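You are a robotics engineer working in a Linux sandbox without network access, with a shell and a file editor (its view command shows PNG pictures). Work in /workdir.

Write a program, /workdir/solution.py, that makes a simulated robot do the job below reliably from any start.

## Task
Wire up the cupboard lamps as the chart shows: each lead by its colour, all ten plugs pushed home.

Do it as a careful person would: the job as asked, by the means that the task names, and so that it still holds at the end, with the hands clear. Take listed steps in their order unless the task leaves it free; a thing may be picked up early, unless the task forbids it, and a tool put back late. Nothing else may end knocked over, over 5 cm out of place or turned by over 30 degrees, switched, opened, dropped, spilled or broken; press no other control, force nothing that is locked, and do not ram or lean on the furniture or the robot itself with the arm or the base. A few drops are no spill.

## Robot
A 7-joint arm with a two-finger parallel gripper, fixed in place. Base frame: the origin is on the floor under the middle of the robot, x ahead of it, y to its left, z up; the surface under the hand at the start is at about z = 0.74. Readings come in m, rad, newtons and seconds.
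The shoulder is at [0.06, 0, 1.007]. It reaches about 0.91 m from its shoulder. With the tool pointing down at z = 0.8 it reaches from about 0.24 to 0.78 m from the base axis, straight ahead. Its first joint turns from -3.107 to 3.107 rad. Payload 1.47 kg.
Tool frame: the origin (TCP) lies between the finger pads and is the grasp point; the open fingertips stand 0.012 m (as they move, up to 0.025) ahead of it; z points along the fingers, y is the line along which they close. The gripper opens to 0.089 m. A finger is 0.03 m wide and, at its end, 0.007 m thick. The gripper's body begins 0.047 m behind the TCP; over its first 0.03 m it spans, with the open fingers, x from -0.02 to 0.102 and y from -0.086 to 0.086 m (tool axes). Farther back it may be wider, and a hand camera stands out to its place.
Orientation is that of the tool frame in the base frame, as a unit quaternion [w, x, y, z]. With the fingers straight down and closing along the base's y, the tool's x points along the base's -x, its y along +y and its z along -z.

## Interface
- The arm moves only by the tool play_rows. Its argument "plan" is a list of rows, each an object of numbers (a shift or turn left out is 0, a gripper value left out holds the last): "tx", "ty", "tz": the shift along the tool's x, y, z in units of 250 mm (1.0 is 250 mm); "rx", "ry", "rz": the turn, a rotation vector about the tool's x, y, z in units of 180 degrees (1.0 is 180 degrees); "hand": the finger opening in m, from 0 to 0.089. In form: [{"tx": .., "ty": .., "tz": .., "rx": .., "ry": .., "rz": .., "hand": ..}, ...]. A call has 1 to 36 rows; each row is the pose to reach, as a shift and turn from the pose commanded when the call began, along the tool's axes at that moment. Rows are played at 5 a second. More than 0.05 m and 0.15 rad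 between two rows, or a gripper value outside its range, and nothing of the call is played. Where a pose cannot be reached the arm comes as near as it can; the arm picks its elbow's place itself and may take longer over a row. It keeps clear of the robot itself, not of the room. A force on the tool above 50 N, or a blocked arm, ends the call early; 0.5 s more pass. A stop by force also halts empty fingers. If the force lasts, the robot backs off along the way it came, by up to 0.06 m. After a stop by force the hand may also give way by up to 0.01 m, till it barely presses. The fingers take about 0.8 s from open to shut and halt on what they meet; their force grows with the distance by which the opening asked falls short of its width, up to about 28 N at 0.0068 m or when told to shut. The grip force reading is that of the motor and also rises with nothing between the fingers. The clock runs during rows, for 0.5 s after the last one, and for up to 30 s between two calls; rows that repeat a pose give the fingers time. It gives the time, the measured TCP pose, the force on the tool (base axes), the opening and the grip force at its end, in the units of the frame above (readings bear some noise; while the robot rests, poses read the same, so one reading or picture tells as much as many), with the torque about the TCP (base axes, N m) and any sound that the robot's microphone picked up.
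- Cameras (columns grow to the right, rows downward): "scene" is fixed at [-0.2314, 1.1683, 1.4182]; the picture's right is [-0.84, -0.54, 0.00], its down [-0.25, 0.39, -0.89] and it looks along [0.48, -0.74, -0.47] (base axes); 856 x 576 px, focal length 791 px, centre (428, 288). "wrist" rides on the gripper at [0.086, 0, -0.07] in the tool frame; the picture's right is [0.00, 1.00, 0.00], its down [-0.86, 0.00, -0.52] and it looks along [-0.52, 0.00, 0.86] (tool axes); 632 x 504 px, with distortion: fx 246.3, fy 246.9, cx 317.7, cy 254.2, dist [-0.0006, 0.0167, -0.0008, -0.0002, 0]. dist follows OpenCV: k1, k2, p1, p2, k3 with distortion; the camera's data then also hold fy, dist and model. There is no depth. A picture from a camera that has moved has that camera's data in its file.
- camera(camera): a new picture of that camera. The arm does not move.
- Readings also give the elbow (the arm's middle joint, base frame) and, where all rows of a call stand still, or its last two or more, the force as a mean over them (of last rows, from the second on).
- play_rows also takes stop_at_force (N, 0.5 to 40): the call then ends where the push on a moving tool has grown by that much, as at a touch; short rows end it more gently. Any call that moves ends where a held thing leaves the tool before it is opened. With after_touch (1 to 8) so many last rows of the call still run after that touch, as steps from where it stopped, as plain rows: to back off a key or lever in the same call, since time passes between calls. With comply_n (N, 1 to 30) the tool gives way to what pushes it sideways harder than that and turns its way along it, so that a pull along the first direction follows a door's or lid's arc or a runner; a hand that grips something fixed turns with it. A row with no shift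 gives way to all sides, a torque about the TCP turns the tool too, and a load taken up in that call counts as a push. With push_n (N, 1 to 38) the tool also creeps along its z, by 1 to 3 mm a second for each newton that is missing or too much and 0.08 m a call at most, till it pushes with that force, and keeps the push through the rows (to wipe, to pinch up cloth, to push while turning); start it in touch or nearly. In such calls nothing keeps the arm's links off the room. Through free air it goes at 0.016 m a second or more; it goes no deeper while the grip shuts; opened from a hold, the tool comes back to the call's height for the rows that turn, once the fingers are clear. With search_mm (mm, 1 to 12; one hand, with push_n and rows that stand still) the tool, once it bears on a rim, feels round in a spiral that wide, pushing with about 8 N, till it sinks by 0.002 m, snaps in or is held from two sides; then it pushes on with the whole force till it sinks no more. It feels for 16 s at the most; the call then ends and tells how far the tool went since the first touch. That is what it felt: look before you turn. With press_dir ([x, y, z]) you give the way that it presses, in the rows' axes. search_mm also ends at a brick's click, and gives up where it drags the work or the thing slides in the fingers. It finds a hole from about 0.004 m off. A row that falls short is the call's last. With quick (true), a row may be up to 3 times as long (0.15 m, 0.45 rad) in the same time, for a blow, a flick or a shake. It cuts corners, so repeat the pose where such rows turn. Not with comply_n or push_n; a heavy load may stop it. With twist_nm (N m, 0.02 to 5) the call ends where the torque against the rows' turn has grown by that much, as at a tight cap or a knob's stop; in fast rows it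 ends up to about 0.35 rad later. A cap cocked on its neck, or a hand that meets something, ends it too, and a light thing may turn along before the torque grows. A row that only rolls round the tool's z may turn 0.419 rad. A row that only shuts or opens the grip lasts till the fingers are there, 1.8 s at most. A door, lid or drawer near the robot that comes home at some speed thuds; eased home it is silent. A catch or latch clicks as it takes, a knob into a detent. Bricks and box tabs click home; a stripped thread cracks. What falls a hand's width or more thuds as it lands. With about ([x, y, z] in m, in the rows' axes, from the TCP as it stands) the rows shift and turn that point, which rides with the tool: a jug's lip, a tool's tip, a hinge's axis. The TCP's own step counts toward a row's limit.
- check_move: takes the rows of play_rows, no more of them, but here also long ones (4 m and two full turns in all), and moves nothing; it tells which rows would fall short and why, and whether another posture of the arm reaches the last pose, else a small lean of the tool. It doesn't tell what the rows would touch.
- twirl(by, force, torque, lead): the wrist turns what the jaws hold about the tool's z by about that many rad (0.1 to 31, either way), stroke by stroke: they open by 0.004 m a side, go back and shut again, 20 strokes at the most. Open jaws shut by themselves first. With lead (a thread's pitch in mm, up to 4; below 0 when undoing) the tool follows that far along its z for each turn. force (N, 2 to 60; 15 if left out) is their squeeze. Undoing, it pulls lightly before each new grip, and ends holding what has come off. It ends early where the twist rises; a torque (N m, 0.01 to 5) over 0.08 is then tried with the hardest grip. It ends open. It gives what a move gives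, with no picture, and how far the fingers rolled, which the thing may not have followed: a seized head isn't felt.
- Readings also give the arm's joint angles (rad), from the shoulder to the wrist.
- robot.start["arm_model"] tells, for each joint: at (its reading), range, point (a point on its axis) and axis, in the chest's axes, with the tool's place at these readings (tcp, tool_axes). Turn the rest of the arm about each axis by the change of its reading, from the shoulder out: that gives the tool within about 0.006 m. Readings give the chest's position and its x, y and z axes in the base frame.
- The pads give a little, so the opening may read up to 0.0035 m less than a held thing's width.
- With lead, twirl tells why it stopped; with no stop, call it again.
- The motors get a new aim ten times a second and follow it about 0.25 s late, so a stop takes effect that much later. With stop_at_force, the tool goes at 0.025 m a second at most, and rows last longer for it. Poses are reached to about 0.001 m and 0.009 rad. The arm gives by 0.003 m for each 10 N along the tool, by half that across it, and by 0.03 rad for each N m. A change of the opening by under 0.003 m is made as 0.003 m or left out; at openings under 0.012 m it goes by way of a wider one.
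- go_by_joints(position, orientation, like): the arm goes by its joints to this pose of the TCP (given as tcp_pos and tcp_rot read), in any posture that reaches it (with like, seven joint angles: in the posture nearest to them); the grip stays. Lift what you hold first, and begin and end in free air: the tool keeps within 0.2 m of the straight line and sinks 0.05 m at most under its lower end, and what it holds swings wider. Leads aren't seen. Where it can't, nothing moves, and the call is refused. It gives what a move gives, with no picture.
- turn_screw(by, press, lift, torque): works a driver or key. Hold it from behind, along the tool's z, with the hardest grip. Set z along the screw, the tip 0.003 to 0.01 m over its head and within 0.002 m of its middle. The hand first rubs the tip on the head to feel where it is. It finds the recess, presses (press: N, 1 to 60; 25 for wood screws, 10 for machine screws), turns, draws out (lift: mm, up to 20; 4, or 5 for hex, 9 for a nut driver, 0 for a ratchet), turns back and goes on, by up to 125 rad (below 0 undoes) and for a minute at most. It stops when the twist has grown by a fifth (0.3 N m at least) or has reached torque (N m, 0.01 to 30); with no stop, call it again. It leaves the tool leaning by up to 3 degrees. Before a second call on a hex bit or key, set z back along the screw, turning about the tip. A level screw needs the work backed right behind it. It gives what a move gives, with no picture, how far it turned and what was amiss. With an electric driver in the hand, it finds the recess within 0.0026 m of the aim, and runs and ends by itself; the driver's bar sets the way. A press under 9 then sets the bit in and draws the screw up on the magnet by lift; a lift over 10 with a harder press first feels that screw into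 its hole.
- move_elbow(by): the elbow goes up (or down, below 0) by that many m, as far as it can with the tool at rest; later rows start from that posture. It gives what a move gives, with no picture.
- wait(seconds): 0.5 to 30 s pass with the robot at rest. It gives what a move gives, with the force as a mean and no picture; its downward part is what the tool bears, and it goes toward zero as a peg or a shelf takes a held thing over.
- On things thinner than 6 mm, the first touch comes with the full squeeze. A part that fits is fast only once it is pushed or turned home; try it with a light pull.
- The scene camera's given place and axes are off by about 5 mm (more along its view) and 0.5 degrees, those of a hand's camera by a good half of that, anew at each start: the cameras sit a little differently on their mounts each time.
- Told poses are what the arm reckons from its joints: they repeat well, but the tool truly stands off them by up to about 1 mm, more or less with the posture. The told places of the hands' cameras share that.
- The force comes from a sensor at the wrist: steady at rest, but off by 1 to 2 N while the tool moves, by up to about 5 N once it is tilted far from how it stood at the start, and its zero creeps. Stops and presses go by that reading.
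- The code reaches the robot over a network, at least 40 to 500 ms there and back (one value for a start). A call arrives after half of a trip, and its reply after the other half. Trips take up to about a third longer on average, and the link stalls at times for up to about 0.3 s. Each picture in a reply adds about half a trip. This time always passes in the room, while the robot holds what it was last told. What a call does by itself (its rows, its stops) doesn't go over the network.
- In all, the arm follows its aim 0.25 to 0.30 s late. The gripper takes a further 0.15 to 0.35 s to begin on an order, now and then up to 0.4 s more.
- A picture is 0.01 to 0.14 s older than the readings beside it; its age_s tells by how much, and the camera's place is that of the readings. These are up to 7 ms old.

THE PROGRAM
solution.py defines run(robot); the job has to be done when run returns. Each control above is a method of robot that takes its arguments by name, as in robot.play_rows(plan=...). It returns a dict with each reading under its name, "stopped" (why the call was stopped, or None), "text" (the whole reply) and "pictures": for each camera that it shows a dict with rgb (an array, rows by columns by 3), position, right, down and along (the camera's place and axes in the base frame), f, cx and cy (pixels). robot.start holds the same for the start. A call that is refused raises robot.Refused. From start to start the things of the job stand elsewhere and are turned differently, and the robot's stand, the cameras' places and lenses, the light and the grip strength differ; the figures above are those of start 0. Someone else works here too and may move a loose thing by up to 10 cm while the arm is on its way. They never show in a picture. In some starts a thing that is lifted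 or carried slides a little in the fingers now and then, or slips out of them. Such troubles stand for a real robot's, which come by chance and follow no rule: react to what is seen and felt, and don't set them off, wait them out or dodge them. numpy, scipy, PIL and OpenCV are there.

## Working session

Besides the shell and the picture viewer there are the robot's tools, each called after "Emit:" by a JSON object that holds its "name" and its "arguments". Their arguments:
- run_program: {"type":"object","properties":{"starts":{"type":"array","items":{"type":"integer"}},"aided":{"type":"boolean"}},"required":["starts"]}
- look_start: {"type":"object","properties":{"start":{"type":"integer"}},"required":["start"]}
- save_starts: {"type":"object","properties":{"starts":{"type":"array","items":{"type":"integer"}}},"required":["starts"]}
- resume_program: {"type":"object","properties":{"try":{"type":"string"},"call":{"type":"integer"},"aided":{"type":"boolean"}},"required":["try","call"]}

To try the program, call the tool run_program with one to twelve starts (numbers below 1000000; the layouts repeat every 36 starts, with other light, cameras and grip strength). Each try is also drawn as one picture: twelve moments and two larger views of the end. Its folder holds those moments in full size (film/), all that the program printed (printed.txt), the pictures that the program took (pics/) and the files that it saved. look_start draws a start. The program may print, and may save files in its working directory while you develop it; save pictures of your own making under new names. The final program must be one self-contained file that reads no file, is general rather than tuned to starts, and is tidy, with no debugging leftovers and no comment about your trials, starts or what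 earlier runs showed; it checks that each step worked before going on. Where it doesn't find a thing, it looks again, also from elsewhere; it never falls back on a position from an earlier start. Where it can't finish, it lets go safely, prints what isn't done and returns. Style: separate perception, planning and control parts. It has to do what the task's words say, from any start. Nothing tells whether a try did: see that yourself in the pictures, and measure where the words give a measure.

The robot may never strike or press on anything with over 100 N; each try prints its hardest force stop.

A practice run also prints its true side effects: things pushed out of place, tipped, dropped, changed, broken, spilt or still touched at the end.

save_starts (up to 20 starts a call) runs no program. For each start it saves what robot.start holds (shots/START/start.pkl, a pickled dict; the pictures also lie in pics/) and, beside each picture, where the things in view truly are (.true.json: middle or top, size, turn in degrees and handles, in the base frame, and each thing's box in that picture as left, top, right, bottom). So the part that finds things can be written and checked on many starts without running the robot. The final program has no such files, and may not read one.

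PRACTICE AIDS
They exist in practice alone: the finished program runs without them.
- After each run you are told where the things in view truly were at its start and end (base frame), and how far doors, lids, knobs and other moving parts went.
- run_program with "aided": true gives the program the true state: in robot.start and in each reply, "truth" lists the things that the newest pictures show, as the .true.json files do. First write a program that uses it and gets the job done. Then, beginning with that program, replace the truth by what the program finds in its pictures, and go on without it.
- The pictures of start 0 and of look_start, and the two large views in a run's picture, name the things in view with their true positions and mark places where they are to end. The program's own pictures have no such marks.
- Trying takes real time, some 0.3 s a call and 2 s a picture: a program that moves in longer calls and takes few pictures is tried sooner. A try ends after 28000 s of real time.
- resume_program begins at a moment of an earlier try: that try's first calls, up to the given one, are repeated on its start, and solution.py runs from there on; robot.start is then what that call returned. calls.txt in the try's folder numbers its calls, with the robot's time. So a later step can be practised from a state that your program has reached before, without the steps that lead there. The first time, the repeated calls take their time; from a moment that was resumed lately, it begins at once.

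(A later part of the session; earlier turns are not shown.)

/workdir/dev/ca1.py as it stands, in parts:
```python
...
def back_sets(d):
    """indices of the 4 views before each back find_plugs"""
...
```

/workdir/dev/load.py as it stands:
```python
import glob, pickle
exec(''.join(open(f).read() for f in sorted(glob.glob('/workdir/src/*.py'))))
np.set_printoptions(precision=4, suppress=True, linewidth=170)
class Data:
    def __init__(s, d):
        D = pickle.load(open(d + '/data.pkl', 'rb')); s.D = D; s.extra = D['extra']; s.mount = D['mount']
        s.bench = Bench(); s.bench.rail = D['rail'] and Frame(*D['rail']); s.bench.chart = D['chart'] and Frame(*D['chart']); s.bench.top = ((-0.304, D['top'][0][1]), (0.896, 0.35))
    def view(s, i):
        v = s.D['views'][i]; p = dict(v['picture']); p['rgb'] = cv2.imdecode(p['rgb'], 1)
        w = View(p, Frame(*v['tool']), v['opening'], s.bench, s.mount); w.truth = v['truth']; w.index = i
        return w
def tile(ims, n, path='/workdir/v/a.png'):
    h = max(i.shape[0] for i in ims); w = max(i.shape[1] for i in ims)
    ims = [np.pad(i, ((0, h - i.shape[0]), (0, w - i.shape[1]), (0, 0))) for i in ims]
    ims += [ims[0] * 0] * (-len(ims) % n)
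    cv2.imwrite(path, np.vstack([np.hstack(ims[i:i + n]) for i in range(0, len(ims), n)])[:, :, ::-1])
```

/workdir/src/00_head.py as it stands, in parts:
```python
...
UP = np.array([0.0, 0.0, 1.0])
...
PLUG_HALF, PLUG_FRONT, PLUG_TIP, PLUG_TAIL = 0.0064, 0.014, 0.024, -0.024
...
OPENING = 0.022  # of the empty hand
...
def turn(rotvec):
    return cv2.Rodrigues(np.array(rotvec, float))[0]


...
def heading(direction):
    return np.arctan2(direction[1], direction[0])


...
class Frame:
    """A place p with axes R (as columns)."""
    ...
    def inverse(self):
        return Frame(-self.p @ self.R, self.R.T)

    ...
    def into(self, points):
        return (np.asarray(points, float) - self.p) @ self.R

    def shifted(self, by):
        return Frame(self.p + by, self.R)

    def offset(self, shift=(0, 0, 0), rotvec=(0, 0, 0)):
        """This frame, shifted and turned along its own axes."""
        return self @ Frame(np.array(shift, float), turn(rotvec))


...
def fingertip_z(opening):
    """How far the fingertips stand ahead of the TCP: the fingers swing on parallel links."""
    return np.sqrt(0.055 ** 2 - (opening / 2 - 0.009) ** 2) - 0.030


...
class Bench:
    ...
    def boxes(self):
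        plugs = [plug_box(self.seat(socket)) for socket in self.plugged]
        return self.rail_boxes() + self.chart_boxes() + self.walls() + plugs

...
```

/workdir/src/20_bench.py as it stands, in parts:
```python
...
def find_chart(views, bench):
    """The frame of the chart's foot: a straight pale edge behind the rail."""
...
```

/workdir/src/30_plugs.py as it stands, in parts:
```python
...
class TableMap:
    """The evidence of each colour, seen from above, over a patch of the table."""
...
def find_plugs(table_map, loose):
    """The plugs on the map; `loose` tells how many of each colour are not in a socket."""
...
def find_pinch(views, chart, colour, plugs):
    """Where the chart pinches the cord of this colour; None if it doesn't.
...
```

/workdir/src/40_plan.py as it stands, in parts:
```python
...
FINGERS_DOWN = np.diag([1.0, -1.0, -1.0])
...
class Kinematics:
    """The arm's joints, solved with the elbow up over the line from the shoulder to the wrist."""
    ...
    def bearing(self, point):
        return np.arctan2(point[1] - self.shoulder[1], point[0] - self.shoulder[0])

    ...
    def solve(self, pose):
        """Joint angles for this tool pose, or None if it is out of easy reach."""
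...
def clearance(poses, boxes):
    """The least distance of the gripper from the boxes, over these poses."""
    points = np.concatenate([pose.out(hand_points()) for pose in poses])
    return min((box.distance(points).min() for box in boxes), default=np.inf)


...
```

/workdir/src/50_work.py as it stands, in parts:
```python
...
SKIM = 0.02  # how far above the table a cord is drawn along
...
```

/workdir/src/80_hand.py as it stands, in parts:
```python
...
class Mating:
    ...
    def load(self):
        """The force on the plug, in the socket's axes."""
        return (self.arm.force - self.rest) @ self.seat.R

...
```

```bash
cd /workdir; cat src/80_hand.py src/90_job.py
```

```text
# ======================================================================================
# Control: handling plugs
# ======================================================================================

class Mating:
    """Pushes a held plug into a socket or pulls it out, in small steps that keep it free of side loads.

    The arm bends sideways under a push, which would jam the barrel in its hole.
    """

    MOST_PUSH = 40.0  # N
    GIVE = np.array([0.0006, 0.00025, 0.00025])  # m for each newton, along and across the socket
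    STRIDE = np.array([0.0015, 0.001, 0.001])
    ENGAGED = 0.0025  # a barrel that is this deep has passed the socket's mouth

    def __init__(self, arm, seat, held):
        self.arm, self.seat, self.held = arm, seat, held
        self.rest, self.snaps = arm.force, arm.snaps

    def depth(self):
        """How far the barrel's tip is beyond the socket's face."""
        return self.seat.into(self.arm.pose.out(self.held.p))[0] + PLUG_TIP - PLUG_FRONT

    def load(self):
        """The force on the plug, in the socket's axes."""
        return (self.arm.force - self.rest) @ self.seat.R

    def steer(self, push):
        """One step towards pushing with this force, straight and square."""
        arm = self.arm
        shift = np.clip(self.GIVE * (self.load() + [push, 0, 0]), -self.STRIDE, self.STRIDE)
        tilt = turn_between(arm.pose.R, self.seat.R @ self.held.R.T)
        tip = self.held.out([PLUG_TIP, 0, 0])
        arm.nudge(arm.aim.offset(tip, 0.6 * tilt).offset(-tip).shifted(self.seat.R @ shift))
        if not arm.holding():
            raise Setback("the plug slipped out of the fingers at its socket")

    def enter(self):
        """Press lightly, so that the socket's mouth leads the barrel in; tells whether it did."""
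        stalls = 0
        for _ in range(14):
            before = self.depth()
            self.steer(7.0)
            stalls = stalls + 1 if self.depth() < before + 0.0002 else 0
            if self.depth() > self.ENGAGED or stalls == 4:
                break
        return self.depth() > self.ENGAGED

    def push_home(self):
        """Push ever harder till the plug snaps in, then on to its stop; tells whether it snapped."""
        for _ in range(32):
            if self.arm.snaps > self.snaps:
                firm = min(max(6.0 - self.load()[0], 18.0), self.MOST_PUSH + 2)
                for _ in range(4):
                    self.steer(firm)
                return True
            push, depth = -self.load()[0], self.depth()
            if push > self.MOST_PUSH or depth > 0.0135 or (push > 18 and depth < self.ENGAGED):
                break
            self.steer(self.MOST_PUSH + 3)
        return False

    def pull(self, most):
        """Pull with up to this force; tells whether the plug came out."""
        self.relax()
        for _ in range(36):
            self.steer(-most - 2)
            if self.depth() < -0.001:
                return True
            if self.load()[0] > most:
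                break
        return False

    def relax(self):
        """Take the load off the plug."""
        if np.linalg.norm(self.load()) > 2.5:
            self.arm.move(self.arm.pose, speed=0.02, free=False)
        for _ in range(4):
            if np.linalg.norm(self.load()) > 2.5:
                self.steer(0.0)
        self.arm.aim = self.arm.pose


class Hand:
    """Takes, carries, inserts and lets go of one plug at a time."""

    SNAG = 12.0  # N; more than this on the way means that the cord is caught
    SWAY = 0.016  # how far a tug on a pinched cord takes the chart from its place
    MOST_STROKES = 24  # to and fro
    FULL_HOLD = 0.002  # the fingers come closer than this as a cord creeps out over their tips

    def __init__(self, eyes):
        self.eyes, self.arm, self.bench = eyes, eyes.arm, eyes.bench
        self.held = None  # the held plug's frame in the tool frame
        self.trail = []  # the tool poses that it has come through since it was gripped

    def approach(self, plug, others, sockets):
        """Look at a lying plug from close by and from just above; returns its grasp."""
        arm, eyes = self.arm, self.eyes
        yaw = heading(plug.frame.R[:, 0])
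        view = eyes.look(plug.frame.p + UP * 0.17, plug.frame.p, [yaw, yaw + 0.3, yaw - 0.3])
        views, taken = [view] if view else [], np.zeros((0, 3))
        for hovering in (False, True):
            if views:
                plug = self._recognise(views, plug)
                taken = TableMap(views[:1], plug.frame, (-0.04, 0.03), (-0.03, 0.03), -0.004).taken()
            grasp = plan_grasp(arm.kinematics, self.bench, plug.frame, taken, others, sockets)
            if grasp is None:
                raise Setback(f"there is no room to take the {plug.colour} plug")
            if hovering:
                return grasp
            if not eyes.travel(grasp.hover()):
                raise Setback(f"the {plug.colour} plug is out of reach")
            views.append(eyes.snap())

    @staticmethod
    def _recognise(views, plug):
        found = identify_plug(views, plug.colour, plug.frame, trust=0.3)
        latest = agreement(views[-1:], found.colour, found.frame)
        if found.colour != plug.colour or found.match < 0.55 or latest < 0.45:
            raise Setback(f"the {plug.colour} plug is not where it was")
        return found

    def grip(self, grasp):
        """Come down round a plug from its hovering pose and close the fingers."""
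        arm = self.arm
        arm.move(grasp.hover(), grasp.tool.offset((0, 0, -0.025)), speed=0.08)
        arm.move(grasp.tool, speed=0.015, stop_at_force=5, free=False)
        if np.linalg.norm(arm.pose.p - grasp.tool.p) > 0.004:
            raise Setback("the fingers met something above the plug")
        along, _, down = arm.pose.into(grasp.tool.out(grasp.held.p))
        self.held, self.trail = Frame(np.array([along, 0.0, down]), grasp.held.R), [arm.aim]
        arm.grip(0.0)
        if not arm.holding():
            raise Setback("the fingers did not close on the plug")

    def grip_in_socket(self, grasp, seat):
        """Grip a plug that is in its socket, without straining it; returns its mating."""
        mating = Mating(self.arm, seat, grasp.held)
        self.grip(grasp)
        mating.relax()
        return mating

    def carry(self, *poses, careful=False):
        """Move the held plug through tool poses; a careful move stops if the cord catches."""
        for pose in poses:
            options = {"stop_at_force": self.SNAG} if careful else {"gently": True}
            arrived = self.arm.move(pose, speed=0.1, turn_rate=0.5, **options)
            if not self.arm.holding():
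                raise Setback("the plug slipped out of the fingers")
            if not arrived:
                raise Snag("the lead could not be moved on")
            self.trail.append(pose)

    def lift(self):
        self.carry(self.arm.aim.offset((0, 0, -HOVER)), careful=True)

    def pick_cord(self, tool):
        """Come down astride a cord till a finger is on the table, close the fingers and lift it."""
        arm = self.arm
        arm.move(tool, speed=0.015, stop_at_force=3, free=False)
        if np.linalg.norm(arm.pose.p - tool.p) > 0.005:
            raise Setback("the fingers met something above the cord")
        if arm.width < OPENING / 2:
            arm.grip(0.013)
        arm.move(tool, hand=0.0, free=False)
        arm.grip(0.0)
        arm.move(tool.offset((0, 0, -SKIM)), speed=0.025)
        if not arm.holding_cord():
            raise Setback("the fingers did not close on the cord")

    def draw_cord(self, pose):
        if not self.arm.move(pose, speed=0.025, stop_at_force=self.SNAG):
            raise Setback("the pinched cord could not be moved")

    def rock(self, rocking):
        """Tug a pinched cord both ways till the chart stays behind; tells whether it came along at all."""
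        arm, eyes = self.arm, self.eyes
        eyes.travel(arm.kinematics.tool)
        at_rest = eyes.watch_chart()
        if not eyes.travel(rocking.grasp.hover()):
            raise Setback("the pinched cord is out of reach")
        arm.move(rocking.grasp.tool.offset((0, 0, -SKIM)), speed=0.08)
        self.held = rocking.grasp.held
        self.pick_cord(rocking.grasp.tool)
        shift = drift = self.bench.chart_at_first.into(self.bench.chart.p)[0]
        slack_steps = Counter()
        for tug in [rocking.low, rocking.high] * self.MOST_STROKES + [rocking.low]:
            before = shift
            for step in range(slack_steps[tug.way], len(tug.poses)):
                self.draw_cord(tug.poses[step])
                seen = chart_shift(at_rest, eyes.watch_chart())
                if seen is None or abs(drift + seen) > 3 * self.SWAY:
                    raise Setback("the chart is hidden or is being dragged away")
                shift = drift + seen
                if tug.way * shift > max(self.SWAY, tug.way * before + self.SWAY / 2):
                    break
            if tug.way * (shift - before) > self.SWAY / 2:
                slack_steps[tug.way] = max(step - 2, 0)
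            elif slack_steps or tug is rocking.high:
                break
            if tug is rocking.low and arm.width < self.FULL_HOLD:
                self.pick_cord(arm.aim.shifted(-UP * SKIM))
        if tug is rocking.high:
            self.draw_cord(rocking.rest)
        self.let_go()
        return bool(slack_steps)

    def insert(self, seat):
        """Bring the plug into its socket; tells whether it is "home", "stuck" on the way in, or still "out"."""
        mouth = before_seat(seat, self.held, 0.0125, 0.0)
        self.carry(before_seat(seat, self.held, height=0.0), careful=True)
        self.arm.move(mouth, speed=0.01, stop_at_force=6)
        mating = Mating(self.arm, seat, self.held)
        for searching in (False, True):
            if searching:
                self.arm.move(mouth, speed=0.01, stop_at_force=6)
                self.arm.feel_for_hole(seat.R[:, 0])
            if (searching or mating.enter()) and mating.push_home():
                mating.relax()
                return "home"
            if not mating.pull(6.0):
                mating.relax()
                return "stuck"
        self.back_off(seat)
        return "out"

    def back_off(self, seat):
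        self.arm.move(before_seat(seat, self.held, STANDOFF + 0.006, 0.0), speed=0.025, stop_at_force=self.SNAG)

    def let_go(self):
        """Open the fingers and draw them back."""
        self.arm.grip(OPENING)
        self.arm.move(self.arm.aim.offset((0, 0, -HOVER)), speed=0.08)
        self.held, self.trail = None, []

    def put_down(self, tool):
        """Lower the held plug to this tool pose, or till it bears on something, and let go."""
        self.arm.move(raised(tool, self.arm.aim.p[2]), speed=0.1, stop_at_force=self.SNAG)
        self.arm.move(tool.shifted(UP * 0.0005), speed=0.025, stop_at_force=4, free=False)
        self.let_go()

    def free_itself(self):
        """After a setback: take a held plug back the way it came, and leave the hand open and clear."""
        if self.held is not None and self.arm.holding():
            for pose in self.trail[:0:-1]:
                if not self.arm.move(pose, speed=0.1, turn_rate=0.5, stop_at_force=self.SNAG):
                    break
            self.put_down(self.trail[0])
        elif self.held is not None or self.arm.aim.p[2] < TABLE_Z + 0.07:
            self.let_go()


# ======================================================================================
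# Control: the job
# ======================================================================================

class Job:
    """Looks over the bench, does the next thing that is needed, and so on till all is wired."""

    MOST_STEPS, MOST_KNOCKS = 32, 3
    PATIENCE = 4  # setbacks with one lead before the others get their turn
    PROUD = 0.003  # a plug that stands out farther than this is surely not home

    def __init__(self, robot):
        self.arm = Arm(robot)
        self.eyes = Eyes(self.arm)
        self.hand = Hand(self.eyes)
        self.bench, self.kinematics = self.eyes.bench, self.arm.kinematics
        self.wiring = {}
        self.home = set()  # the sockets whose plugs have been pushed home
        self.front = None  # the latest map of the table in front of the rail
        self.at_work = []  # the leads that the present step is about
        self.setbacks = Counter()  # for each lead
        self.in_a_row = 0  # setbacks since the last step that worked
        self.misses = []  # the plugs, as they lay, that could not be taken to a socket
        self.unpinched = set()  # the leads that pass under the chart's foot but do not drag it

    def run(self):
        try:
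            self.eyes.survey()
            self.wiring = self.eyes.read_chart()
            self.work()
        except Setback as setback:
            print(f"Stopping: {setback}.")
        self.eyes.withdraw()
        undone = [socket for socket in SOCKETS if socket not in self.home]
        print(f"Not done: no plug is home in {', '.join(undone)}." if undone else "All ten plugs are home.")

    def work(self):
        for _ in range(self.MOST_STEPS):
            try:
                if not self.step():
                    return
                self.in_a_row = 0
            except Setback as setback:
                print(f"Setback with {', '.join(self.at_work)}: {setback}.")
                self.setbacks.update(self.at_work)
                self.in_a_row += 1
                if isinstance(setback, Snag):  # the pull may have eased the lead's other plug
                    self.home.difference_update(self.wiring[self.at_work[0]])
                self.hand.free_itself()
            if self.arm.knocks >= self.MOST_KNOCKS:
                raise Setback("the arm keeps meeting something that it does not see")

    def leads_to_do(self):
        """The leads that are not done yet; one that keeps giving trouble waits for the others."""
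        rounds = {colour: self.setbacks[colour] // self.PATIENCE
                  for colour in COLOURS if not self.home.issuperset(self.wiring[colour])}
        return [colour for colour in rounds if rounds[colour] == min(rounds.values())]

    def step(self):
        """Look, and do the next thing; tells whether there was anything to do."""
        shift = (0.0, 0.06, -0.06)[self.in_a_row % 3]
        self.at_work = self.leads_to_do()
        self.front = self.eyes.map_front(shift)
        gaps = self.check_sockets()
        self.at_work = self.leads_to_do()
        if not self.at_work:
            return False
        plugged = self.bench.plugged
        begun = sorted((socket for socket in plugged if plugged[socket] in self.at_work), key=self.home.__contains__)
        if begun and begun[0] not in self.home:
            self.at_work = [plugged[begun[0]]]
            mend = self.unplug if self.in_a_row % 4 == 3 else self.press_home
            mend(begun[0], gaps[begun[0]])
            return True
        loose = Counter(COLOURS * 2) - Counter(plugged.values())
        plugs = find_plugs(self.front, loose)
        chooser, plug = self.choose(plugs, self.front, most_misses=2)
        if plug is None and len(begun) < len(self.at_work):
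            back = self.eyes.map_back(shift)
            behind = find_plugs(back, loose - Counter(plug.colour for plug in plugs))
            plugs += behind
            if self.free_pinched_cord(back, plugs, {plug.colour for plug in behind}):
                return True
            chooser, plug = self.choose(plugs, back, most_misses=np.inf)
        if plug is not None:
            self.plug_in(chooser, plug)
        elif begun and self.in_a_row:
            self.at_work = [plugged[begun[0]]]
            self.unplug(begun[0], gaps[begun[0]])
        else:
            raise Setback("no plug that can be taken is in sight")
        return True

    def check_sockets(self):
        """See that the plugs are still in their sockets; returns how far each stands out."""
        gaps = {socket: socket_gap(self.front.views, self.bench, socket) for socket in self.bench.plugged}
        for socket, gap in gaps.items():
            if gap is None or gap > self.PROUD or socket not in self.home:
                gap = gaps[socket] = self.eyes.inspect_socket(socket)
            if gap is None:
                del self.bench.plugged[socket]
            if gap is None or gap > self.PROUD:
                self.home.discard(socket)
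        return gaps

    def times_missed(self, plug):
        return sum(miss.colour == plug.colour and np.linalg.norm(miss.frame.p - plug.frame.p) < 0.02 for miss in self.misses)

    def choose(self, plugs, table_map, most_misses):
        """The plug to take next (or None) with the chooser that picked it."""
        candidates = [plug for plug in plugs if plug.colour in self.at_work and self.times_missed(plug) <= most_misses]
        chooser = Chooser(self.kinematics, self.bench, self.wiring, self.front, plugs)
        return chooser, chooser.choose(candidates, table_map.taken(), self.times_missed)

    def free_pinched_cord(self, table_map, plugs, colours):
        """If the chart pinches a cord of one of these colours, work that cord loose; tells whether there was one."""
        for colour in sorted(colours.intersection(self.at_work) - self.unpinched):
            pinch = find_pinch(table_map.views, self.bench.chart, colour, plugs)
            if pinch is not None:
                self.at_work = [colour]
                rocking = plan_rocking(self.kinematics, self.bench, pinch)
                if rocking is None:
                    raise Setback("the pinched cord is out of reach")
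                if not self.hand.rock(rocking):
                    self.unpinched.add(colour)
                return True
        return False

    def plug_in(self, chooser, plug):
        """Take a loose plug to its socket and insert it; one that won't go in is put down, to be taken afresh."""
        hand = self.hand
        self.at_work = [plug.colour]
        self.misses.append(plug)
        hand.grip(hand.approach(plug, chooser.plugs, chooser.free_sockets(plug.colour)))
        hand.lift()
        route = chooser.route(plug, self.arm.aim, hand.held)
        if route is None:
            raise Setback("there is no way to the socket with this grip")
        hand.carry(*route.wary, careful=True)
        hand.carry(*route.free)
        self.misses.pop()
        self.bench.plugged[route.socket] = plug.colour
        outcome = hand.insert(route.seat)
        if outcome == "out":
            self.park(route.socket)
            raise Setback(f"the plug did not find the hole of {route.socket}")
        hand.let_go()
        if outcome == "stuck":
            raise Setback(f"the plug did not go all the way into {route.socket}")
        self.home.add(route.socket)

    def park(self, socket):
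        """Lay the held plug down near the socket that it has come out of."""
        taken = self.front.taken(but=self.bench.plugged.pop(socket))
        self.hand.put_down(plan_parking(self.kinematics, self.bench, socket, self.hand.held, taken))

    def regrip(self, socket, gap):
        """Grip the plug that is in a socket."""
        plan = plan_regrip(self.kinematics, self.bench, socket, gap)
        if plan is None or not self.eyes.travel(plan[0].hover()):
            raise Setback(f"the plug in {socket} is out of reach")
        return self.hand.grip_in_socket(*plan)

    def press_home(self, socket, gap):
        """Push home a plug that is part way in."""
        mating = self.regrip(socket, gap)
        snapped = mating.push_home()
        firm = -mating.load()[0] > 25
        mating.relax()
        self.hand.let_go()
        if not snapped:
            gap = self.eyes.inspect_socket(socket)
            if not firm or gap is None or gap > 0.002:
                raise Setback(f"the plug in {socket} did not go home")
        self.home.add(socket)

    def unplug(self, socket, gap):
        """Take a plug out again, so that its lead can be laid afresh."""
        mating = self.regrip(socket, gap)
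        self.home.discard(socket)
        self.misses = [miss for miss in self.misses if miss.colour != self.bench.plugged[socket]]
        came_out = mating.pull(Mating.MOST_PUSH)
        mating.relax()
        if not came_out:
            self.hand.let_go()
            raise Setback(f"the plug in {socket} did not come out")
        self.hand.back_off(mating.seat)
        self.park(socket)


def run(robot):
    Job(robot).run()
```

```bash
cd /workdir; cat src/60_arm.py src/70_survey.py; cat dev/ca4.py dev/x7.py dev/x8.py dev/rk.py
```

```text
# ======================================================================================
# Control: the arm
# ======================================================================================

class Setback(Exception):
    """A step did not work; the job goes on from a new look."""


class Snag(Setback):
    """The cord of the held plug has pulled tight."""


class Arm:
    """Moves the tool to poses in the base frame and keeps track of the commanded pose."""

    ROW_TIME, MOST_ROWS = 0.2, 36

    def __init__(self, robot):
        self.robot = robot
        self.kinematics = Kinematics(robot.start)
        self.snaps = self.knocks = 0  # how often a plug was heard to snap home, and a hard force stopped the arm
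        self._take(robot.start)
        self.aim = self.pose

    def _take(self, reply):
        w, x, y, z = reply["tcp_rot"]
        self.reply = reply
        self.pose = Frame(np.array(reply["tcp_pos"], float), Rotation.from_quat([x, y, z, w]).as_matrix())
        self.force = np.array(reply["ft_force"], float)
        self.width = float(reply["width"])
        self.joints = np.array(reply["joint angles"], float)
        self.snaps += any(line.startswith("heard") and "snap" in line for line in reply["text"].splitlines())
        self.knocks += "passed its limit" in (reply["stopped"] or "")

    def holding(self):
        """Whether the fingers are shut on something as wide as a plug."""
        return between(self.width, 0.0095, 0.016)

    def holding_cord(self):
        return between(self.width, 0.0005, 0.008)

    def _play(self, poses, hand=None, free=True, **options):
        """Play one row for each pose; tells whether all of them were played and reached."""
        start, rows = self.aim, []
        for pose in poses:
            values = np.r_[start.into(pose.p) / 0.25, turn_between(start.R, pose.R) / np.pi]
            rows.append(dict(zip(("tx", "ty", "tz", "rx", "ry", "rz"), values.tolist())))
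            if hand is not None:
                rows[-1]["hand"] = float(hand)
        self._take(self.robot.play_rows(plan=rows, **options))
        text = self.reply["text"]
        complete = not self.reply["stopped"] and "out of reach" not in text
        if complete:
            self.aim = poses[-1]
            if free:
                self._reconcile()
        elif "on the row's line" in text and len(poses) > 1:
            way = np.array([start.p] + [pose.p for pose in poses])
            dense = np.concatenate([np.linspace(a, b, 20) for a, b in zip(way, way[1:])])
            nearest = np.argmin(np.linalg.norm(dense - self.pose.p, axis=1))
            self.aim = Frame(dense[nearest], poses[nearest // 20].R)
        else:
            self.aim = self.pose
        return complete

    def _reconcile(self):
        """In free air the tool stands where it is commanded to, but for a small scatter."""
        shift, rotvec = self.aim.into(self.pose.p), turn_between(self.aim.R, self.pose.R)
        trust = 1.0 if np.linalg.norm(shift) > 0.002 or np.linalg.norm(rotvec) > 0.02 else 0.25
        self.aim = self.aim.offset(trust * shift, trust * rotvec)

    def move(self, *waypoints, speed=0.2, turn_rate=0.65, hand=None, gently=False, free=True, **options):
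        """Go through the waypoints (m/s, rad/s); `gently` eases in and out. Tells whether it got there."""
        poses, last = [], self.aim
        for waypoint in waypoints:
            change = self.kinematics.coordinates(waypoint) - self.kinematics.coordinates(last)
            seconds = max(np.linalg.norm(change[:3]) / speed, np.linalg.norm(change[3:]) / turn_rate)
            if seconds > 0.02 or waypoint is waypoints[-1]:
                count = int(np.ceil(seconds * (1.6 if gently else 1.0) / self.ROW_TIME + 1e-6))
                shares = np.arange(1, count + 1) / count
                poses += self.kinematics.blend(last, waypoint, 0.5 - 0.5 * np.cos(np.pi * shares) if gently else shares)
                last = waypoint
        poses.append(poses[-1])
        while poses:
            count = 1
            while (count < min(len(poses), self.MOST_ROWS)
                   and np.linalg.norm(turn_between(self.aim.R, poses[count].R)) < 2.8):
                count += 1
            if not self._play(poses[:count], hand, free and count == len(poses), **options):
                return False
            poses = poses[count:]
        return True

    def grip(self, opening):
        self._play([self.aim], opening, free=False)

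    def nudge(self, aim):
        """One short row, in touch with something."""
        self._play([aim], free=False)

    def feel_for_hole(self, direction):
        """Press lightly this way and spiral till what is held sinks in."""
        self._play([self.aim] * 3, free=False, push_n=8, search_mm=7, press_dir=(direction @ self.aim.R).tolist())
        self.aim = self.pose

    def swing_to(self, pose):
        """Go by the joints, ending with the elbow up. Tells whether that was possible."""
        joints = self.kinematics.solve(pose)
        if joints is None:
            return False
        x, y, z, w = Rotation.from_matrix(pose.R).as_quat().tolist()
        try:
            self._take(self.robot.go_by_joints(position=pose.p.tolist(), orientation=[w, x, y, z], like=joints.tolist()))
        except self.robot.Refused:
            return False
        self.aim = self.pose if self.reply["stopped"] else pose
        return not self.reply["stopped"]

    def elbow_strayed(self):
        return abs(self.joints[2]) > 0.4

    def picture(self, camera):
        return self.robot.camera(camera=camera)["pictures"][camera]


# ======================================================================================
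# Control: looking
# ======================================================================================

class Eyes:
    """Takes wrist pictures from chosen places, and surveys the bench."""

    def __init__(self, arm):
        self.arm, self.bench = arm, Bench()
        self.mount = np.zeros(6)
        self.told_mounts = []

    def snap(self):
        """A view from where the hand is."""
        picture = self.arm.picture("wrist")
        told = View(picture, self.arm.pose, self.arm.width, self.bench, self.mount).told
        self.told_mounts.append(self.arm.pose.inverse() @ told)
        in_hand = Frame(np.mean([m.p for m in self.told_mounts], axis=0),
                        Rotation.from_matrix([m.R for m in self.told_mounts]).mean().as_matrix())
        return View(picture, told @ in_hand.inverse(), self.arm.width, self.bench, self.mount)

    def travel(self, pose):
        """Take the empty hand to a pose; tells whether it got there."""
        arm = self.arm
        joints = arm.kinematics.solve(pose)
        if joints is None:
            return False
        change = np.abs(joints - arm.joints)
        if arm.elbow_strayed() or change[0] > 0.3 or change[6] > 1.0:
            self._swing_near(pose)
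        if np.linalg.norm(arm.aim.p - pose.p) < 0.001 and np.linalg.norm(turn_between(arm.aim.R, pose.R)) < 0.01:
            return True
        return arm.move(*plan_travel(arm.kinematics, self.bench, arm.aim, pose), hand=OPENING)

    def _swing_near(self, pose):
        """Go by the joints to the pose or above it, if need be by way of a pose near the robot."""
        arm, kinematics = self.arm, self.arm.kinematics

        def drawn_in(pose):
            bearing = kinematics.bearing(pose.p)
            place = kinematics.shoulder + [0.36 * np.cos(bearing), 0.36 * np.sin(bearing), -0.03]
            return Frame(place, tool_axes(kinematics.coordinates(pose)[3]))

        def swing(*goals):
            return any(swing_is_free(kinematics, self.bench, arm.joints, goal) and arm.swing_to(goal) for goal in goals)

        above = [raised(pose, TABLE_Z + height) for height in (0.125, 0.18)]
        if arm.aim.p[2] < TABLE_Z + 0.12:
            arm.move(raised(arm.aim, TABLE_Z + 0.125))
        if not swing(*above):
            if not swing(drawn_in(pose), drawn_in(arm.aim)):
                arm.move(*plan_travel(kinematics, self.bench, arm.aim, drawn_in(arm.aim)))
            swing(*above, drawn_in(pose))

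    def look(self, eye, target, yaws=None):
        """A view of the target from about the eye's place, or None."""
        if yaws is None:
            yaws = [self.arm.kinematics.coordinates(self.arm.aim)[3], self.facing()]
        pose = plan_view(self.arm.kinematics, self.bench.boxes(), eye, target, yaws)
        return self.snap() if pose is not None and self.travel(pose) else None

    def look_along(self, stations, yaws=None):
        """Views for (eye, target) pairs in the rail frame, beginning at the nearer end."""
        pairs = [self.bench.rail.out(pair) for pair in stations]
        if np.linalg.norm(pairs[-1][0] - self.arm.aim.p) < np.linalg.norm(pairs[0][0] - self.arm.aim.p):
            pairs.reverse()
        return [view for view in (self.look(eye, target, yaws) for eye, target in pairs) if view is not None]

    def facing(self):
        """The yaw that points into the sockets."""
        return heading(self.bench.rail.R[:, 1])

    def survey(self):
        """Find the rail and its sockets, the table's edges and the chart."""
        views = []
        for ahead in (0.47, 0.56, 0.38):
            views += self._look_from_above(ahead)
            self.bench.rail = None
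            self.bench.rail = find_rail([view.renewed(self.mount) for view in views])
            if self.bench.rail is not None and self._measure_sockets():
                break
        else:
            raise Setback("the rail and its sockets were not found")
        views = [view.renewed(self.mount) for view in views]
        self.bench.top = find_table(views, self.bench)
        self.bench.place_chart(find_chart(views, self.bench))

    def locate_chart(self):
        for depth in (0.06, 0.0):
            views = self.look_along([((x, depth, 0.4), (x, 0.28, 0)) for x in (0.08, 0.32, 0.56)], [self.facing()])
            chart = find_chart(views, self.bench) if views else None
            if chart is not None:
                self.bench.place_chart(chart)
                return
        raise Setback("the chart was not found")

    def read_chart(self):
        """The wiring that the chart shows."""
        for attempt, eye in enumerate([(0, 0.2, 0.3), (0, 0.3, 0.25), (0.06, 0.16, 0.33), (-0.06, 0.24, 0.26)] * 2):
            if self.bench.chart is None or attempt in (2, 4):
                self.locate_chart()
            sheet = self.bench.chart_sheet()
            view = self.look(sheet.out(eye), sheet.out([0, 0.16, 0]), [self.facing()])
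            wiring = view and read_chart(view, sheet)
            if wiring:
                return wiring
        raise Setback("the chart could not be read")

    def watch_chart(self):
        """The chart's print as the fixed camera sees it now."""
        view = View(self.arm.picture("scene"), self.arm.pose, self.arm.width, self.bench, np.zeros(6))
        return chart_print(view, self.bench.chart_sheet())

    def _look_from_above(self, ahead):
        poses = [Frame(np.array([ahead, side, TABLE_Z + 0.33]), tool_axes(0, 0, CAMERA_TILT)) for side in (0.45, 0.17, -0.11)]
        poses = [pose for pose in poses if self.arm.kinematics.solve(pose) is not None]
        if self.arm.aim.p[1] < 0.17:
            poses.reverse()
        self.arm.move(raised(self.arm.aim, TABLE_Z + 0.33), hand=OPENING)
        return [self.snap() for pose in poses if self.travel(pose)]

    def _measure_sockets(self):
        """Look at the sockets with the hand turned three ways, which also shows how the camera sits."""
        views = []
        for depth, height in ((-0.10, 0.16), (-0.12, 0.19)):
            for yaw, shift in ((1.9, -0.03), (-1.9, 0.03)):
                stations = [((x + shift, depth, height), (x, 0, SOCKET_HEIGHT)) for x in (0.07, 0.28, 0.54)]
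                views += self.look_along(stations, [self.facing() + yaw, self.facing() + 0.75 * yaw])
            self.bench.rail, self.mount, sound = fit_sockets(views, self.bench.rail, self.mount)
            if sound:
                return True
        return False

    def inspect_socket(self, socket):
        """How far the plug in a socket stands out from home, seen from close by; None if it isn't there."""
        seat = self.bench.seat(socket)
        for eye in ((-0.015, 0, 0.16), (-0.03, 0.04, 0.17)):
            view = self.look(seat.out(eye), seat.p, [self.facing()])
            gap = view and socket_gap([view], self.bench, socket)
            if gap is not None:
                return gap
        return None

    def withdraw(self):
        """Leave the open hand well above the bench."""
        self.arm.move(raised(self.arm.aim, TABLE_Z + 0.2), speed=0.025, hand=OPENING, stop_at_force=10)

    def map_front(self, shift=0.0):
        """A map of the table between the rail and the robot."""
        stations = [((x + shift, -0.04, 0.29), (x + shift, -0.11, 0)) for x in (-0.06, 0.17, 0.4, 0.63)]
        (left, front), (right, _) = self.bench.top
        return self._map(self.look_along(stations, [self.facing()]), (left, right), (front, 0.1))

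    def map_back(self, shift=0.0):
        """A map of the table behind the rail."""
        self.locate_chart()
        stations = [((x + shift, 0.15, 0.3), (x + shift, 0.25, 0)) for x in (-0.02, 0.2, 0.42, 0.64)]
        (left, _), (right, back) = self.bench.top
        return self._map(self.look_along(stations, [self.facing()]), (left, right), (0.0, back))

    def _map(self, views, x_span, y_span):
        if not views:
            raise Setback("no viewpoint could be reached")
        return TableMap(views, self.bench.rail, x_span, y_span, PLUG_HALF)


exec(open('/workdir/dev/load.py').read())
import re,sys,os,time
src=open('/workdir/dev/ca1.py').read()
exec(src[src.index('def back_sets'):src.index('for d in sys.argv')])
for d in sys.argv[1:]:
    if not os.path.exists(d+'/data.pkl'): continue
    bs=back_sets(d)
    if not bs: continue
    D=Data(d); b=D.bench; s=int(d.split('start')[-1]); kin=Kinematics(pickle.load(open(f'/workdir/shots/{s%36}/start.pkl','rb')))
    for last in bs[:1]:
        b.chart=find_chart([D.view(i) for i in range(last-6,last-3)],b)
        if b.chart is None: continue
        vs=[D.view(i) for i in range(last-3,last+1)]
        back=TableMap(vs,b.rail,(-0.3,0.9),(0,0.35),PLUG_HALF); pl=find_plugs(back,Counter(blue=2))
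        p=find_pinch(vs,b.chart,'blue',pl); t=time.time(); r=p and plan_rocking(kin,b,p)
        mm=lambda f:(1000*b.chart.into(f.out([0,0,0.025]))).round().astype(int).tolist()
        if p: print(d[5:],s%36,last,round(float(p.along),3),r and (r.grasp.cost,mm(r.grasp.tool),'low',len(r.low.poses),[mm(x) for x in r.low.poses[::5]+r.low.poses[-1:]],'high',len(r.high.poses),mm(r.high.poses[0]),mm(r.high.poses[-1])),round(time.time()-t,1),flush=True)
# blue lead only
_ltd = Job.leads_to_do
Job.leads_to_do = lambda self: [] if self.home.issuperset(self.wiring['blue']) else ['blue']
Job.MOST_STEPS = 7
# log the rocking
_cs = chart_shift
def chart_shift(a, b):
    s = _cs(a, b); e = _STATE['eyes']; bn = e.bench; tr = e.arm.robot.truth or []
    tr = tr['things'] if isinstance(tr, dict) else tr
    t = [(t['name'][:4], np.round(bn.chart.into(t['centre']) * 1000).astype(int).tolist()[:2]) for t in tr if 'chart' in t['name'] or t['name'] == 'blue plug']
    dlog('+', 'tcp', np.round(1000 * bn.chart.into(e.arm.pose.p)), 'w', e.arm.width, 'shift', s, t)
    return s
_fp = find_pinch
def find_pinch(views, chart, colour, plugs):
    p = _fp(views, chart, colour, plugs); dlog('* pinch', colour, p and p.along, 'chart', chart.p, np.degrees(heading(chart.R[:, 0]))); return p
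_rk = Hand.rock
def _rk2(self, r):
    o = _rk(self, r); dlog('* rock', o); return o
Hand.rock = _rk2
#!/usr/bin/env python3
"""rk.py RUN: one line per tug (last step), plus events"""
import re,sys
last=None
def flush():
    global last
    if last: print(last[1]); last=None
for l in open(f'/workdir/runs/{sys.argv[1]}/log.txt'):
    if l.startswith('+'):
        hi=float(re.search(r'tcp \[[^,]*,[^,]*, ([^\]]*)\]',l)[1])>65
        if last and last[0]!=hi: flush()
        last=(hi,l.strip().replace("'",'').replace('.0,',',').replace('.0]',']').replace('blue, ','').replace('(','').replace(')','')[:110])
    elif l.startswith(('*','!')): flush(); print(l.strip()[:110])
flush()
```

```bash
cd /workdir; grep -n "def find_pinch" -B25 -A50 src/30_plugs.py | sed -n 1,110p; ls runs | grep -E "^039|^033|^032"; python3 dev/ca4.py runs/039_*
```

```text
177-            kernel = body / body.sum() - 0.6 * beside / beside.sum()
178-            scores.append(cv2.filter2D(self.layers[colour], -1, kernel.astype(np.float32)))
179-        best, turned = np.max(scores, axis=0), np.argmax(scores, axis=0)
180-        best = best + 0.02 * blur(best, 3)
181-        peaks = np.argwhere((best == maximum_filter(best, 11)) & (best > 0.52))
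182-        peaks = sorted(map(tuple, peaks), key=lambda peak: -best[peak])
183-        return [Frame(np.r_[self.points[peak][:2], TABLE_Z + PLUG_HALF], self.frame.R @ turn([0, 0, angles[turned[peak]]]))
184-                for peak in peaks]
185-
186-
187-def find_plugs(table_map, loose):
188-    """The plugs on the map; `loose` tells how many of each colour are not in a socket."""
189-    plugs = []
190-    for colour in sorted({"black" if colour == "grey" else colour for colour in loose if loose[colour]}):
191-        for guess in table_map.plug_guesses(colour)[:12]:
192-            views = sorted(table_map.views, key=lambda view: np.linalg.norm(view.camera.p - guess.p))[:3]
193-            plugs.append(identify_plug(views, colour, guess))
194-    distinct = []
195-    for plug in sorted(plugs, key=lambda plug: -plug.match):
196-        if (plug.match > 0.5 and sum(other.colour == plug.colour for other in distinct) < loose[plug.colour]
197-                and all(plug_box(other.frame).distance(plug.frame.p) > 0.002 for other in distinct)):
198-            distinct.append(plug)
199-    return distinct
200-
201-
202:def find_pinch(views, chart, colour, plugs):
203-    """Where the chart pinches the cord of this colour; None if it doesn't.
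204-
205-    To reach a plug that is not in front of the chart, the cord must cross the line of its foot: beside it or under it.
206-    """
207-    images, masks = [view.cord_evidence(colour) for view in views], [view.open_sight for view in views]
208-
209-    def cord_at(xs, ys):
210-        """The cord's foremost place (chart frame) at each of these x where it shows."""
211-        shows = mosaic(views, images, masks, grid(chart, xs, ys, 0.002))[0][..., 0] > 0.4
212-        return np.c_[xs, ys[shows.argmax(axis=0)] + 0.001][shows.any(axis=0)]
213-
214-    half, foot = CHART_WIDTH / 2, np.array([-0.004, -0.003])
215-    depths = [chart.into(plug.frame.p)[1] for plug in plugs if plug.colour == colour]
216-    blocked = [side for side in (-1, 1)
217-               if len(depths) < 2 or not len(cord_at(side * np.arange(half + 0.005, half + 0.35, 0.001), foot))]
218-    touches = [x for side in blocked for x, _ in cord_at(side * np.arange(0.0, half, 0.001), foot)]
219-    if sum(depth < 0 for depth in depths) >= len(blocked) or not touches:
220-        return None
221-    along = max(touches, key=abs)
222-    line = cord_at(along - np.sign(along) * np.arange(0.07, 0.24, 0.01), np.arange(-0.09, -0.002, 0.001))
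223-    return Pinch(along, [chart.offset((*place, 0), (0, 0, heading(last - onward)))
224-                         for last, place, onward in zip(line, line[2:], line[4:])])
225-
226-
227-def gap_by_edges(view, seat):
228-    """Roughly how far a plug stands out from its seat, by the two end edges of its top."""
229-    xs, gaps = np.arange(-0.028, 0.018, 0.00025), np.arange(-0.002, PLUG_TIP - PLUG_FRONT, 0.00025)
230-    top = view.sample(np.log(view.rgb + 12.0), grid(seat, xs, np.linspace(-0.0055, 0.0055, 12), PLUG_HALF))
231-    edges = np.sqrt(np.linalg.norm(np.gradient(top, axis=1), axis=2).mean(axis=0))
232-    return gaps[np.argmax(sum(np.interp(end - gaps, xs, edges) for end in (PLUG_FRONT, -PLUG_FRONT)))]
233-
234-
235-def socket_gap(views, bench, socket):
236-    """How far the plug in a socket stands out from home; None if no plug of its colour shows there.
237-
238-    The outline tells it more finely than the edges, unless something on the table beneath leads it astray.
239-    """
240-    seat, colour = bench.seat(socket), bench.plugged[socket]
241-    views = sorted(views, key=lambda view: np.linalg.norm(view.camera.p - seat.p))[:2]
242-    rough = gap_by_edges(views[0], seat)
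243-    plug = fit_plug(views, colour, seat.offset((-rough, 0, 0)), (0.005, 0.0005, 0.0005, 0.1, 0.01, 0.01))
244-    fine = -seat.into(plug.frame.p)[0]
245-    gap = max(fine if abs(fine - rough) < 0.003 else rough, 0.0)
246-    return gap if agreement(views, colour, seat.offset((-gap, 0, 0))) > 0.4 else None
032_start32
032_start41
032_start60
033_start41
033_start68
033_start77
033_start96
039_start104
039_start113
039_start41
039_start68
039_start104 32 20 0.135 (0.0, [45, -34, 0], 'low', 18, [[58, -35, 20], [3, -35, 20], [-52, -35, 20], [-107, -80, 20], [-129, -105, 20]], 'high', 26, [193, -5, 67], [440, -5, 177]) 0.2
039_start113 5 20 0.181 None 0.4
039_start41 5 20 0.184 None 0.5
039_start68 32 20 0.134 (0.0, [44, -33, 0], 'low', 18, [[57, -35, 20], [2, -35, 20], [-53, -35, 20], [-108, -75, 20], [-130, -100, 20]], 'high', 26, [192, -5, 67], [439, -5, 177]) 0.2
```

```bash
cd /workdir; cat > dev/ca6.py <<'EOF'
exec(open('/workdir/dev/load.py').read())
import re,sys,os,time
src=open('/workdir/dev/ca1.py').read()
exec(src[src.index('def back_sets'):src.index('for d in sys.argv')])
d=sys.argv[1]
bs=back_sets(d)
D=Data(d); b=D.bench; s=int(d.split('start')[-1]); kin=Kinematics(pickle.load(open(f'/workdir/shots/{s%36}/start.pkl','rb')))
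last=bs[0]
b.chart=find_chart([D.view(i) for i in range(last-6,last-3)],b)
vs=[D.view(i) for i in range(last-3,last+1)]
back=TableMap(vs,b.rail,(-0.3,0.9),(0,0.35),PLUG_HALF); pl=find_plugs(back,Counter(blue=2))
p=find_pinch(vs,b.chart,'blue',pl)
print('chart',b.chart.p,np.degrees(heading(b.chart.R[:,0])),'rail',b.rail.p,np.degrees(heading(b.rail.R[:,0])),'chart in rail',b.rail.into(b.chart.p), 'shoulder',kin.shoulder)
print('along',p.along,[(1000*b.chart.into(c.p)).round().tolist()[:2] for c in p.cord])
print('plugs',[(1000*b.chart.into(q.frame.p)).round().tolist() for q in pl])
tips = Frame(np.array([0, 0, fingertip_z(OPENING)]), FINGERS_DOWN)
def leaning(frame, lean):
    return Frame(frame.p, turn(-lean * turn(UP * kin.bearing(frame.p))[:, 1]) @ frame.R) @ tips.inverse()
for lean in (0,0.06,0.12,0.18,0.24):
  print('lean',lean)
  for y in np.arange(-0.02,-0.13,-0.01):
    row=''
    for x in np.arange(-0.15,0.16,0.02):
        pose=leaning(b.chart.offset((x,y,SKIM)),lean)
        ok=kin.solve(pose) is not None
        c=clearance([pose.shifted(-UP*SKIM)],b.boxes())
        row+=f"{'R' if ok else '.'}{int(c*1000):3d} "
    print(f'{y*1000:5.0f}',row)
EOF
python3 dev/ca6.py runs/039_start41
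```

```text
chart [0.8487 0.2588 0.74  ] -100.04104052733405 rail [0.6305 0.4906 0.74  ] -90.04104052733405 chart in rail [0.2316 0.2184 0.    ] shoulder [0.06   0.0001 1.0071]
along 0.184 [[94.0, -37.0], [84.0, -42.0], [74.0, -45.0], [64.0, -48.0], [54.0, -53.0], [44.0, -57.0], [34.0, -61.0], [24.0, -64.0], [14.0, -66.0], [4.0, -68.0], [-6.0, -71.0], [-16.0, -74.0], [-26.0, -76.0]]
plugs [[-197.0, -127.0, 6.0], [315.0, 44.0, 7.0]]
lean 0
  -20 .  0 .  0 .  0 .  0 .  0 .  0 .  0 .  0 .  0 .  0 .  0 .  0 .  0 .  0 .  0 .  0 
  -30 .  9 .  9 .  9 .  9 .  9 .  9 .  9 .  9 .  9 .  9 .  9 .  9 .  9 .  9 .  9 .  9 
  -40 . 18 . 18 . 18 . 18 . 18 . 18 . 18 . 18 . 18 . 18 . 18 . 18 . 18 . 18 . 18 . 18 
  -50 . 28 . 28 . 28 . 28 . 28 . 28 . 28 . 28 . 28 . 28 . 28 . 28 . 28 . 28 . 26 . 25 
  -60 . 38 . 38 . 38 . 38 . 38 . 38 . 38 . 38 . 36 . 33 . 29 . 26 . 23 . 19 . 16 R 15 
  -70 . 46 . 46 . 46 . 43 . 40 . 40 . 33 . 30 . 27 . 24 . 20 . 17 . 13 . 10 R  6 R  6 
  -80 . 43 . 40 . 37 . 34 . 31 . 30 . 24 . 21 . 17 . 14 . 10 .  7 R  3 R  0 R  0 R  0 
  -90 . 34 . 31 . 28 . 25 . 21 . 21 . 15 . 11 .  7 .  4 .  0 R  0 R  0 R -4 R -5 R -6 
 -100 . 25 . 22 . 18 . 15 . 11 . 11 .  8 .  1 .  0 .  0 R -3 R -5 R -6 R -9 R-11 R-11 
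 -110 . 15 . 12 .  8 .  5 .  1 .  1 .  2 . -3 . -5 . -5 R -8 R-11 R-11 R-13 R-15 R-14 
 -120 .  6 .  2 .  0 .  0 . -2 . -2 . -5 . -7 .-11 R-11 R-13 R-16 R-16 R-18 R-19 R-19 
lean 0.06
  -20 .  0 .  0 .  0 .  0 .  0 .  0 .  0 .  0 .  0 .  0 .  0 .  0 .  0 .  0 .  0 .  0 
  -30 .  9 .  9 .  9 .  9 .  9 .  9 .  9 .  9 .  9 .  9 .  9 .  9 .  9 .  9 .  9 .  9 
  -40 . 19 . 19 . 19 . 19 . 19 . 19 . 19 . 19 . 19 . 19 . 19 . 19 . 19 . 19 . 19 R 19 
  -50 . 28 . 28 . 28 . 28 . 28 . 28 . 28 . 28 . 29 . 29 . 29 . 29 . 27 . 24 R 21 R 21 
  -60 . 38 . 38 . 38 . 38 . 38 . 38 . 37 . 34 . 31 . 28 . 24 . 21 . 18 R 16 R 13 R 12 
  -70 . 48 . 45 . 42 . 38 . 35 . 35 . 28 . 25 . 22 . 19 . 16 . 13 R 10 R  6 R  3 R  2 
  -80 . 39 . 35 . 32 . 29 . 26 . 26 . 20 . 17 . 14 . 10 .  7 R  3 R  0 R -3 R -3 R -2 
  -90 . 30 . 26 . 23 . 20 . 17 . 18 . 12 .  8 .  4 .  1 R -2 R -3 R -3 R -7 R -8 R -7 
 -100 . 21 . 18 . 15 . 12 .  8 .  8 .  5 . -1 . -2 R -3 R -6 R -8 R -8 R-11 R-13 R-12 
 -110 . 12 .  9 .  5 .  2 . -1 .  0 .  1 . -6 R -8 R -8 R-11 R-13 R-13 R-15 R-17 R-17 
 -120 .  3 .  0 . -2 . -2 . -3 . -4 . -6 R-10 R-13 R-13 R-15 R-18 R-18 R-20 R-21 R-21 
lean 0.12
  -20 .  0 .  0 .  0 .  0 .  0 .  0 .  0 .  0 .  0 .  0 .  0 .  0 .  0 .  0 .  0 .  0 
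  -30 .  9 .  9 .  9 .  9 .  9 .  9 .  9 .  9 .  9 .  9 .  9 .  9 .  9 .  9 R  9 R  9 
  -40 . 19 . 19 . 19 . 19 . 19 . 19 . 19 . 19 . 19 . 19 . 19 . 19 . 19 R 19 R 19 R 19 
  -50 . 29 . 29 . 29 . 29 . 29 . 29 . 29 . 29 . 29 . 29 . 29 . 25 R 22 R 19 R 16 R 16 
  -60 . 39 . 39 . 39 . 39 . 39 . 39 . 33 . 30 . 26 . 23 . 19 R 16 R 13 R 10 R  8 R  8 
  -70 . 44 . 41 . 37 . 34 . 31 . 32 . 24 . 20 . 17 . 14 R 11 R  9 R  7 R  3 R  0 R  0 
  -80 . 35 . 31 . 28 . 24 . 22 . 22 . 15 . 12 .  9 R  7 R  4 R  0 R -2 R -6 R -5 R -5 
  -90 . 25 . 22 . 18 . 15 . 13 . 14 .  8 .  5 R  1 R -1 R -5 R -6 R -6 R-10 R-10 R-10 
 -100 . 16 . 13 . 10 .  8 .  6 .  6 .  3 R -4 R -6 R -6 R -9 R-11 R-11 R-14 R-15 R-14 
 -110 .  9 .  6 .  3 .  0 . -2 . -3 .  0 R -8 R-11 R-11 R-13 R-16 R-16 R-18 R-18 R-19 
 -120 .  0 . -3 . -5 . -6 . -6 . -6 R -7 R-12 R-15 R-16 R-17 R-20 R-20 R-22 R-23 R-21 
lean 0.18
  -20 .  0 .  0 .  0 .  0 .  0 .  0 .  0 .  0 .  0 .  0 .  0 .  0 .  0 R  0 R  0 R  0 
  -30 .  9 .  9 .  9 .  9 .  9 .  9 .  9 .  9 .  9 .  9 .  9 .  9 R  9 R  9 R  9 R  9 
  -40 . 19 . 19 . 19 . 19 . 19 . 19 . 19 . 19 . 19 . 19 . 19 R 19 R 19 R 19 R 19 R 19 
  -50 . 29 . 29 . 29 . 29 . 29 . 29 . 29 . 29 . 29 . 27 R 24 R 21 R 17 R 14 R 11 R 11 
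  -60 . 39 . 39 . 39 . 37 . 36 . 34 . 28 . 25 . 22 R 18 R 15 R 11 R  8 R  5 R  3 R  4 
  -70 . 38 . 35 . 32 . 29 . 28 . 28 . 19 . 16 R 12 R  9 R  6 R  3 R  3 R  0 R -2 R -1 
  -80 . 30 . 27 . 24 . 20 . 18 . 18 . 10 R  7 R  4 R  3 R  1 R -2 R -5 R -9 R -9 R -8 
  -90 . 21 . 18 . 14 . 11 .  9 .  9 .  3 R  2 R -1 R -4 R -8 R -9 R -9 R-12 R-13 R-12 
 -100 . 12 .  8 .  5 .  4 .  4 .  3 R  2 R -7 R -9 R -9 R-12 R-14 R-14 R-16 R-17 R-16 
 -110 .  4 .  4 .  0 . -3 . -5 R -4 R  0 R-11 R-14 R-14 R-15 R-18 R-18 R-20 R-21 R-20 
 -120 . -2 . -5 . -9 . -9 . -8 R -8 R -7 R-14 R-18 R-18 R-19 R-23 R-23 R-24 R-24 R-21 
lean 0.24
  -20 .  0 .  0 .  0 .  0 .  0 .  0 .  0 .  0 .  0 .  0 .  0 R  0 R  0 R  0 R  0 R  0 
  -30 .  9 .  9 .  9 .  9 .  9 .  9 .  9 .  9 .  9 .  9 R  9 R  9 R  9 R  9 R  9 R  9 
  -40 . 19 . 19 . 19 . 19 . 19 . 19 . 19 . 19 . 19 R 19 R 19 R 19 R 19 R 18 R 16 R 14 
  -50 . 29 . 29 . 29 . 29 . 29 . 29 . 29 . 28 . 24 R 21 R 18 R 16 R 14 R 10 R  7 R  7 
  -60 . 39 . 39 . 35 . 32 . 31 . 28 . 22 . 19 R 17 R 14 R 11 R  7 R  4 R  0 R  0 R  1 
  -70 . 33 . 30 . 26 . 23 . 22 . 23 . 15 R 12 R  8 R  5 R  1 R  0 R  0 R -1 R -4 R -4 
  -80 . 24 . 21 . 19 . 16 . 14 . 14 R  6 R  2 R  0 R  0 R -1 R -4 R -8 R-11 R-12 R-10 
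  -90 . 17 . 14 . 10 .  7 .  5 R  5 R  0 R  0 R -3 R -7 R-10 R-13 R-13 R-15 R-15 R-14 
 -100 .  8 .  4 .  0 .  0 .  1 R  1 R -1 R-10 R-13 R-13 R-14 R-17 R-17 R-18 R-19 R-18 
 -110 .  0 .  0 . -1 . -5 R -6 R -7 R -3 R-13 R-17 R-17 R-17 R-21 R-21 R-22 R-23 R-20 
 -120 . -4 . -8 .-11 R-12 R-10 R-10 R -6 R-15 R-20 R-21 R-21 R-25 R-25 R-25 R-25 R-21 
```

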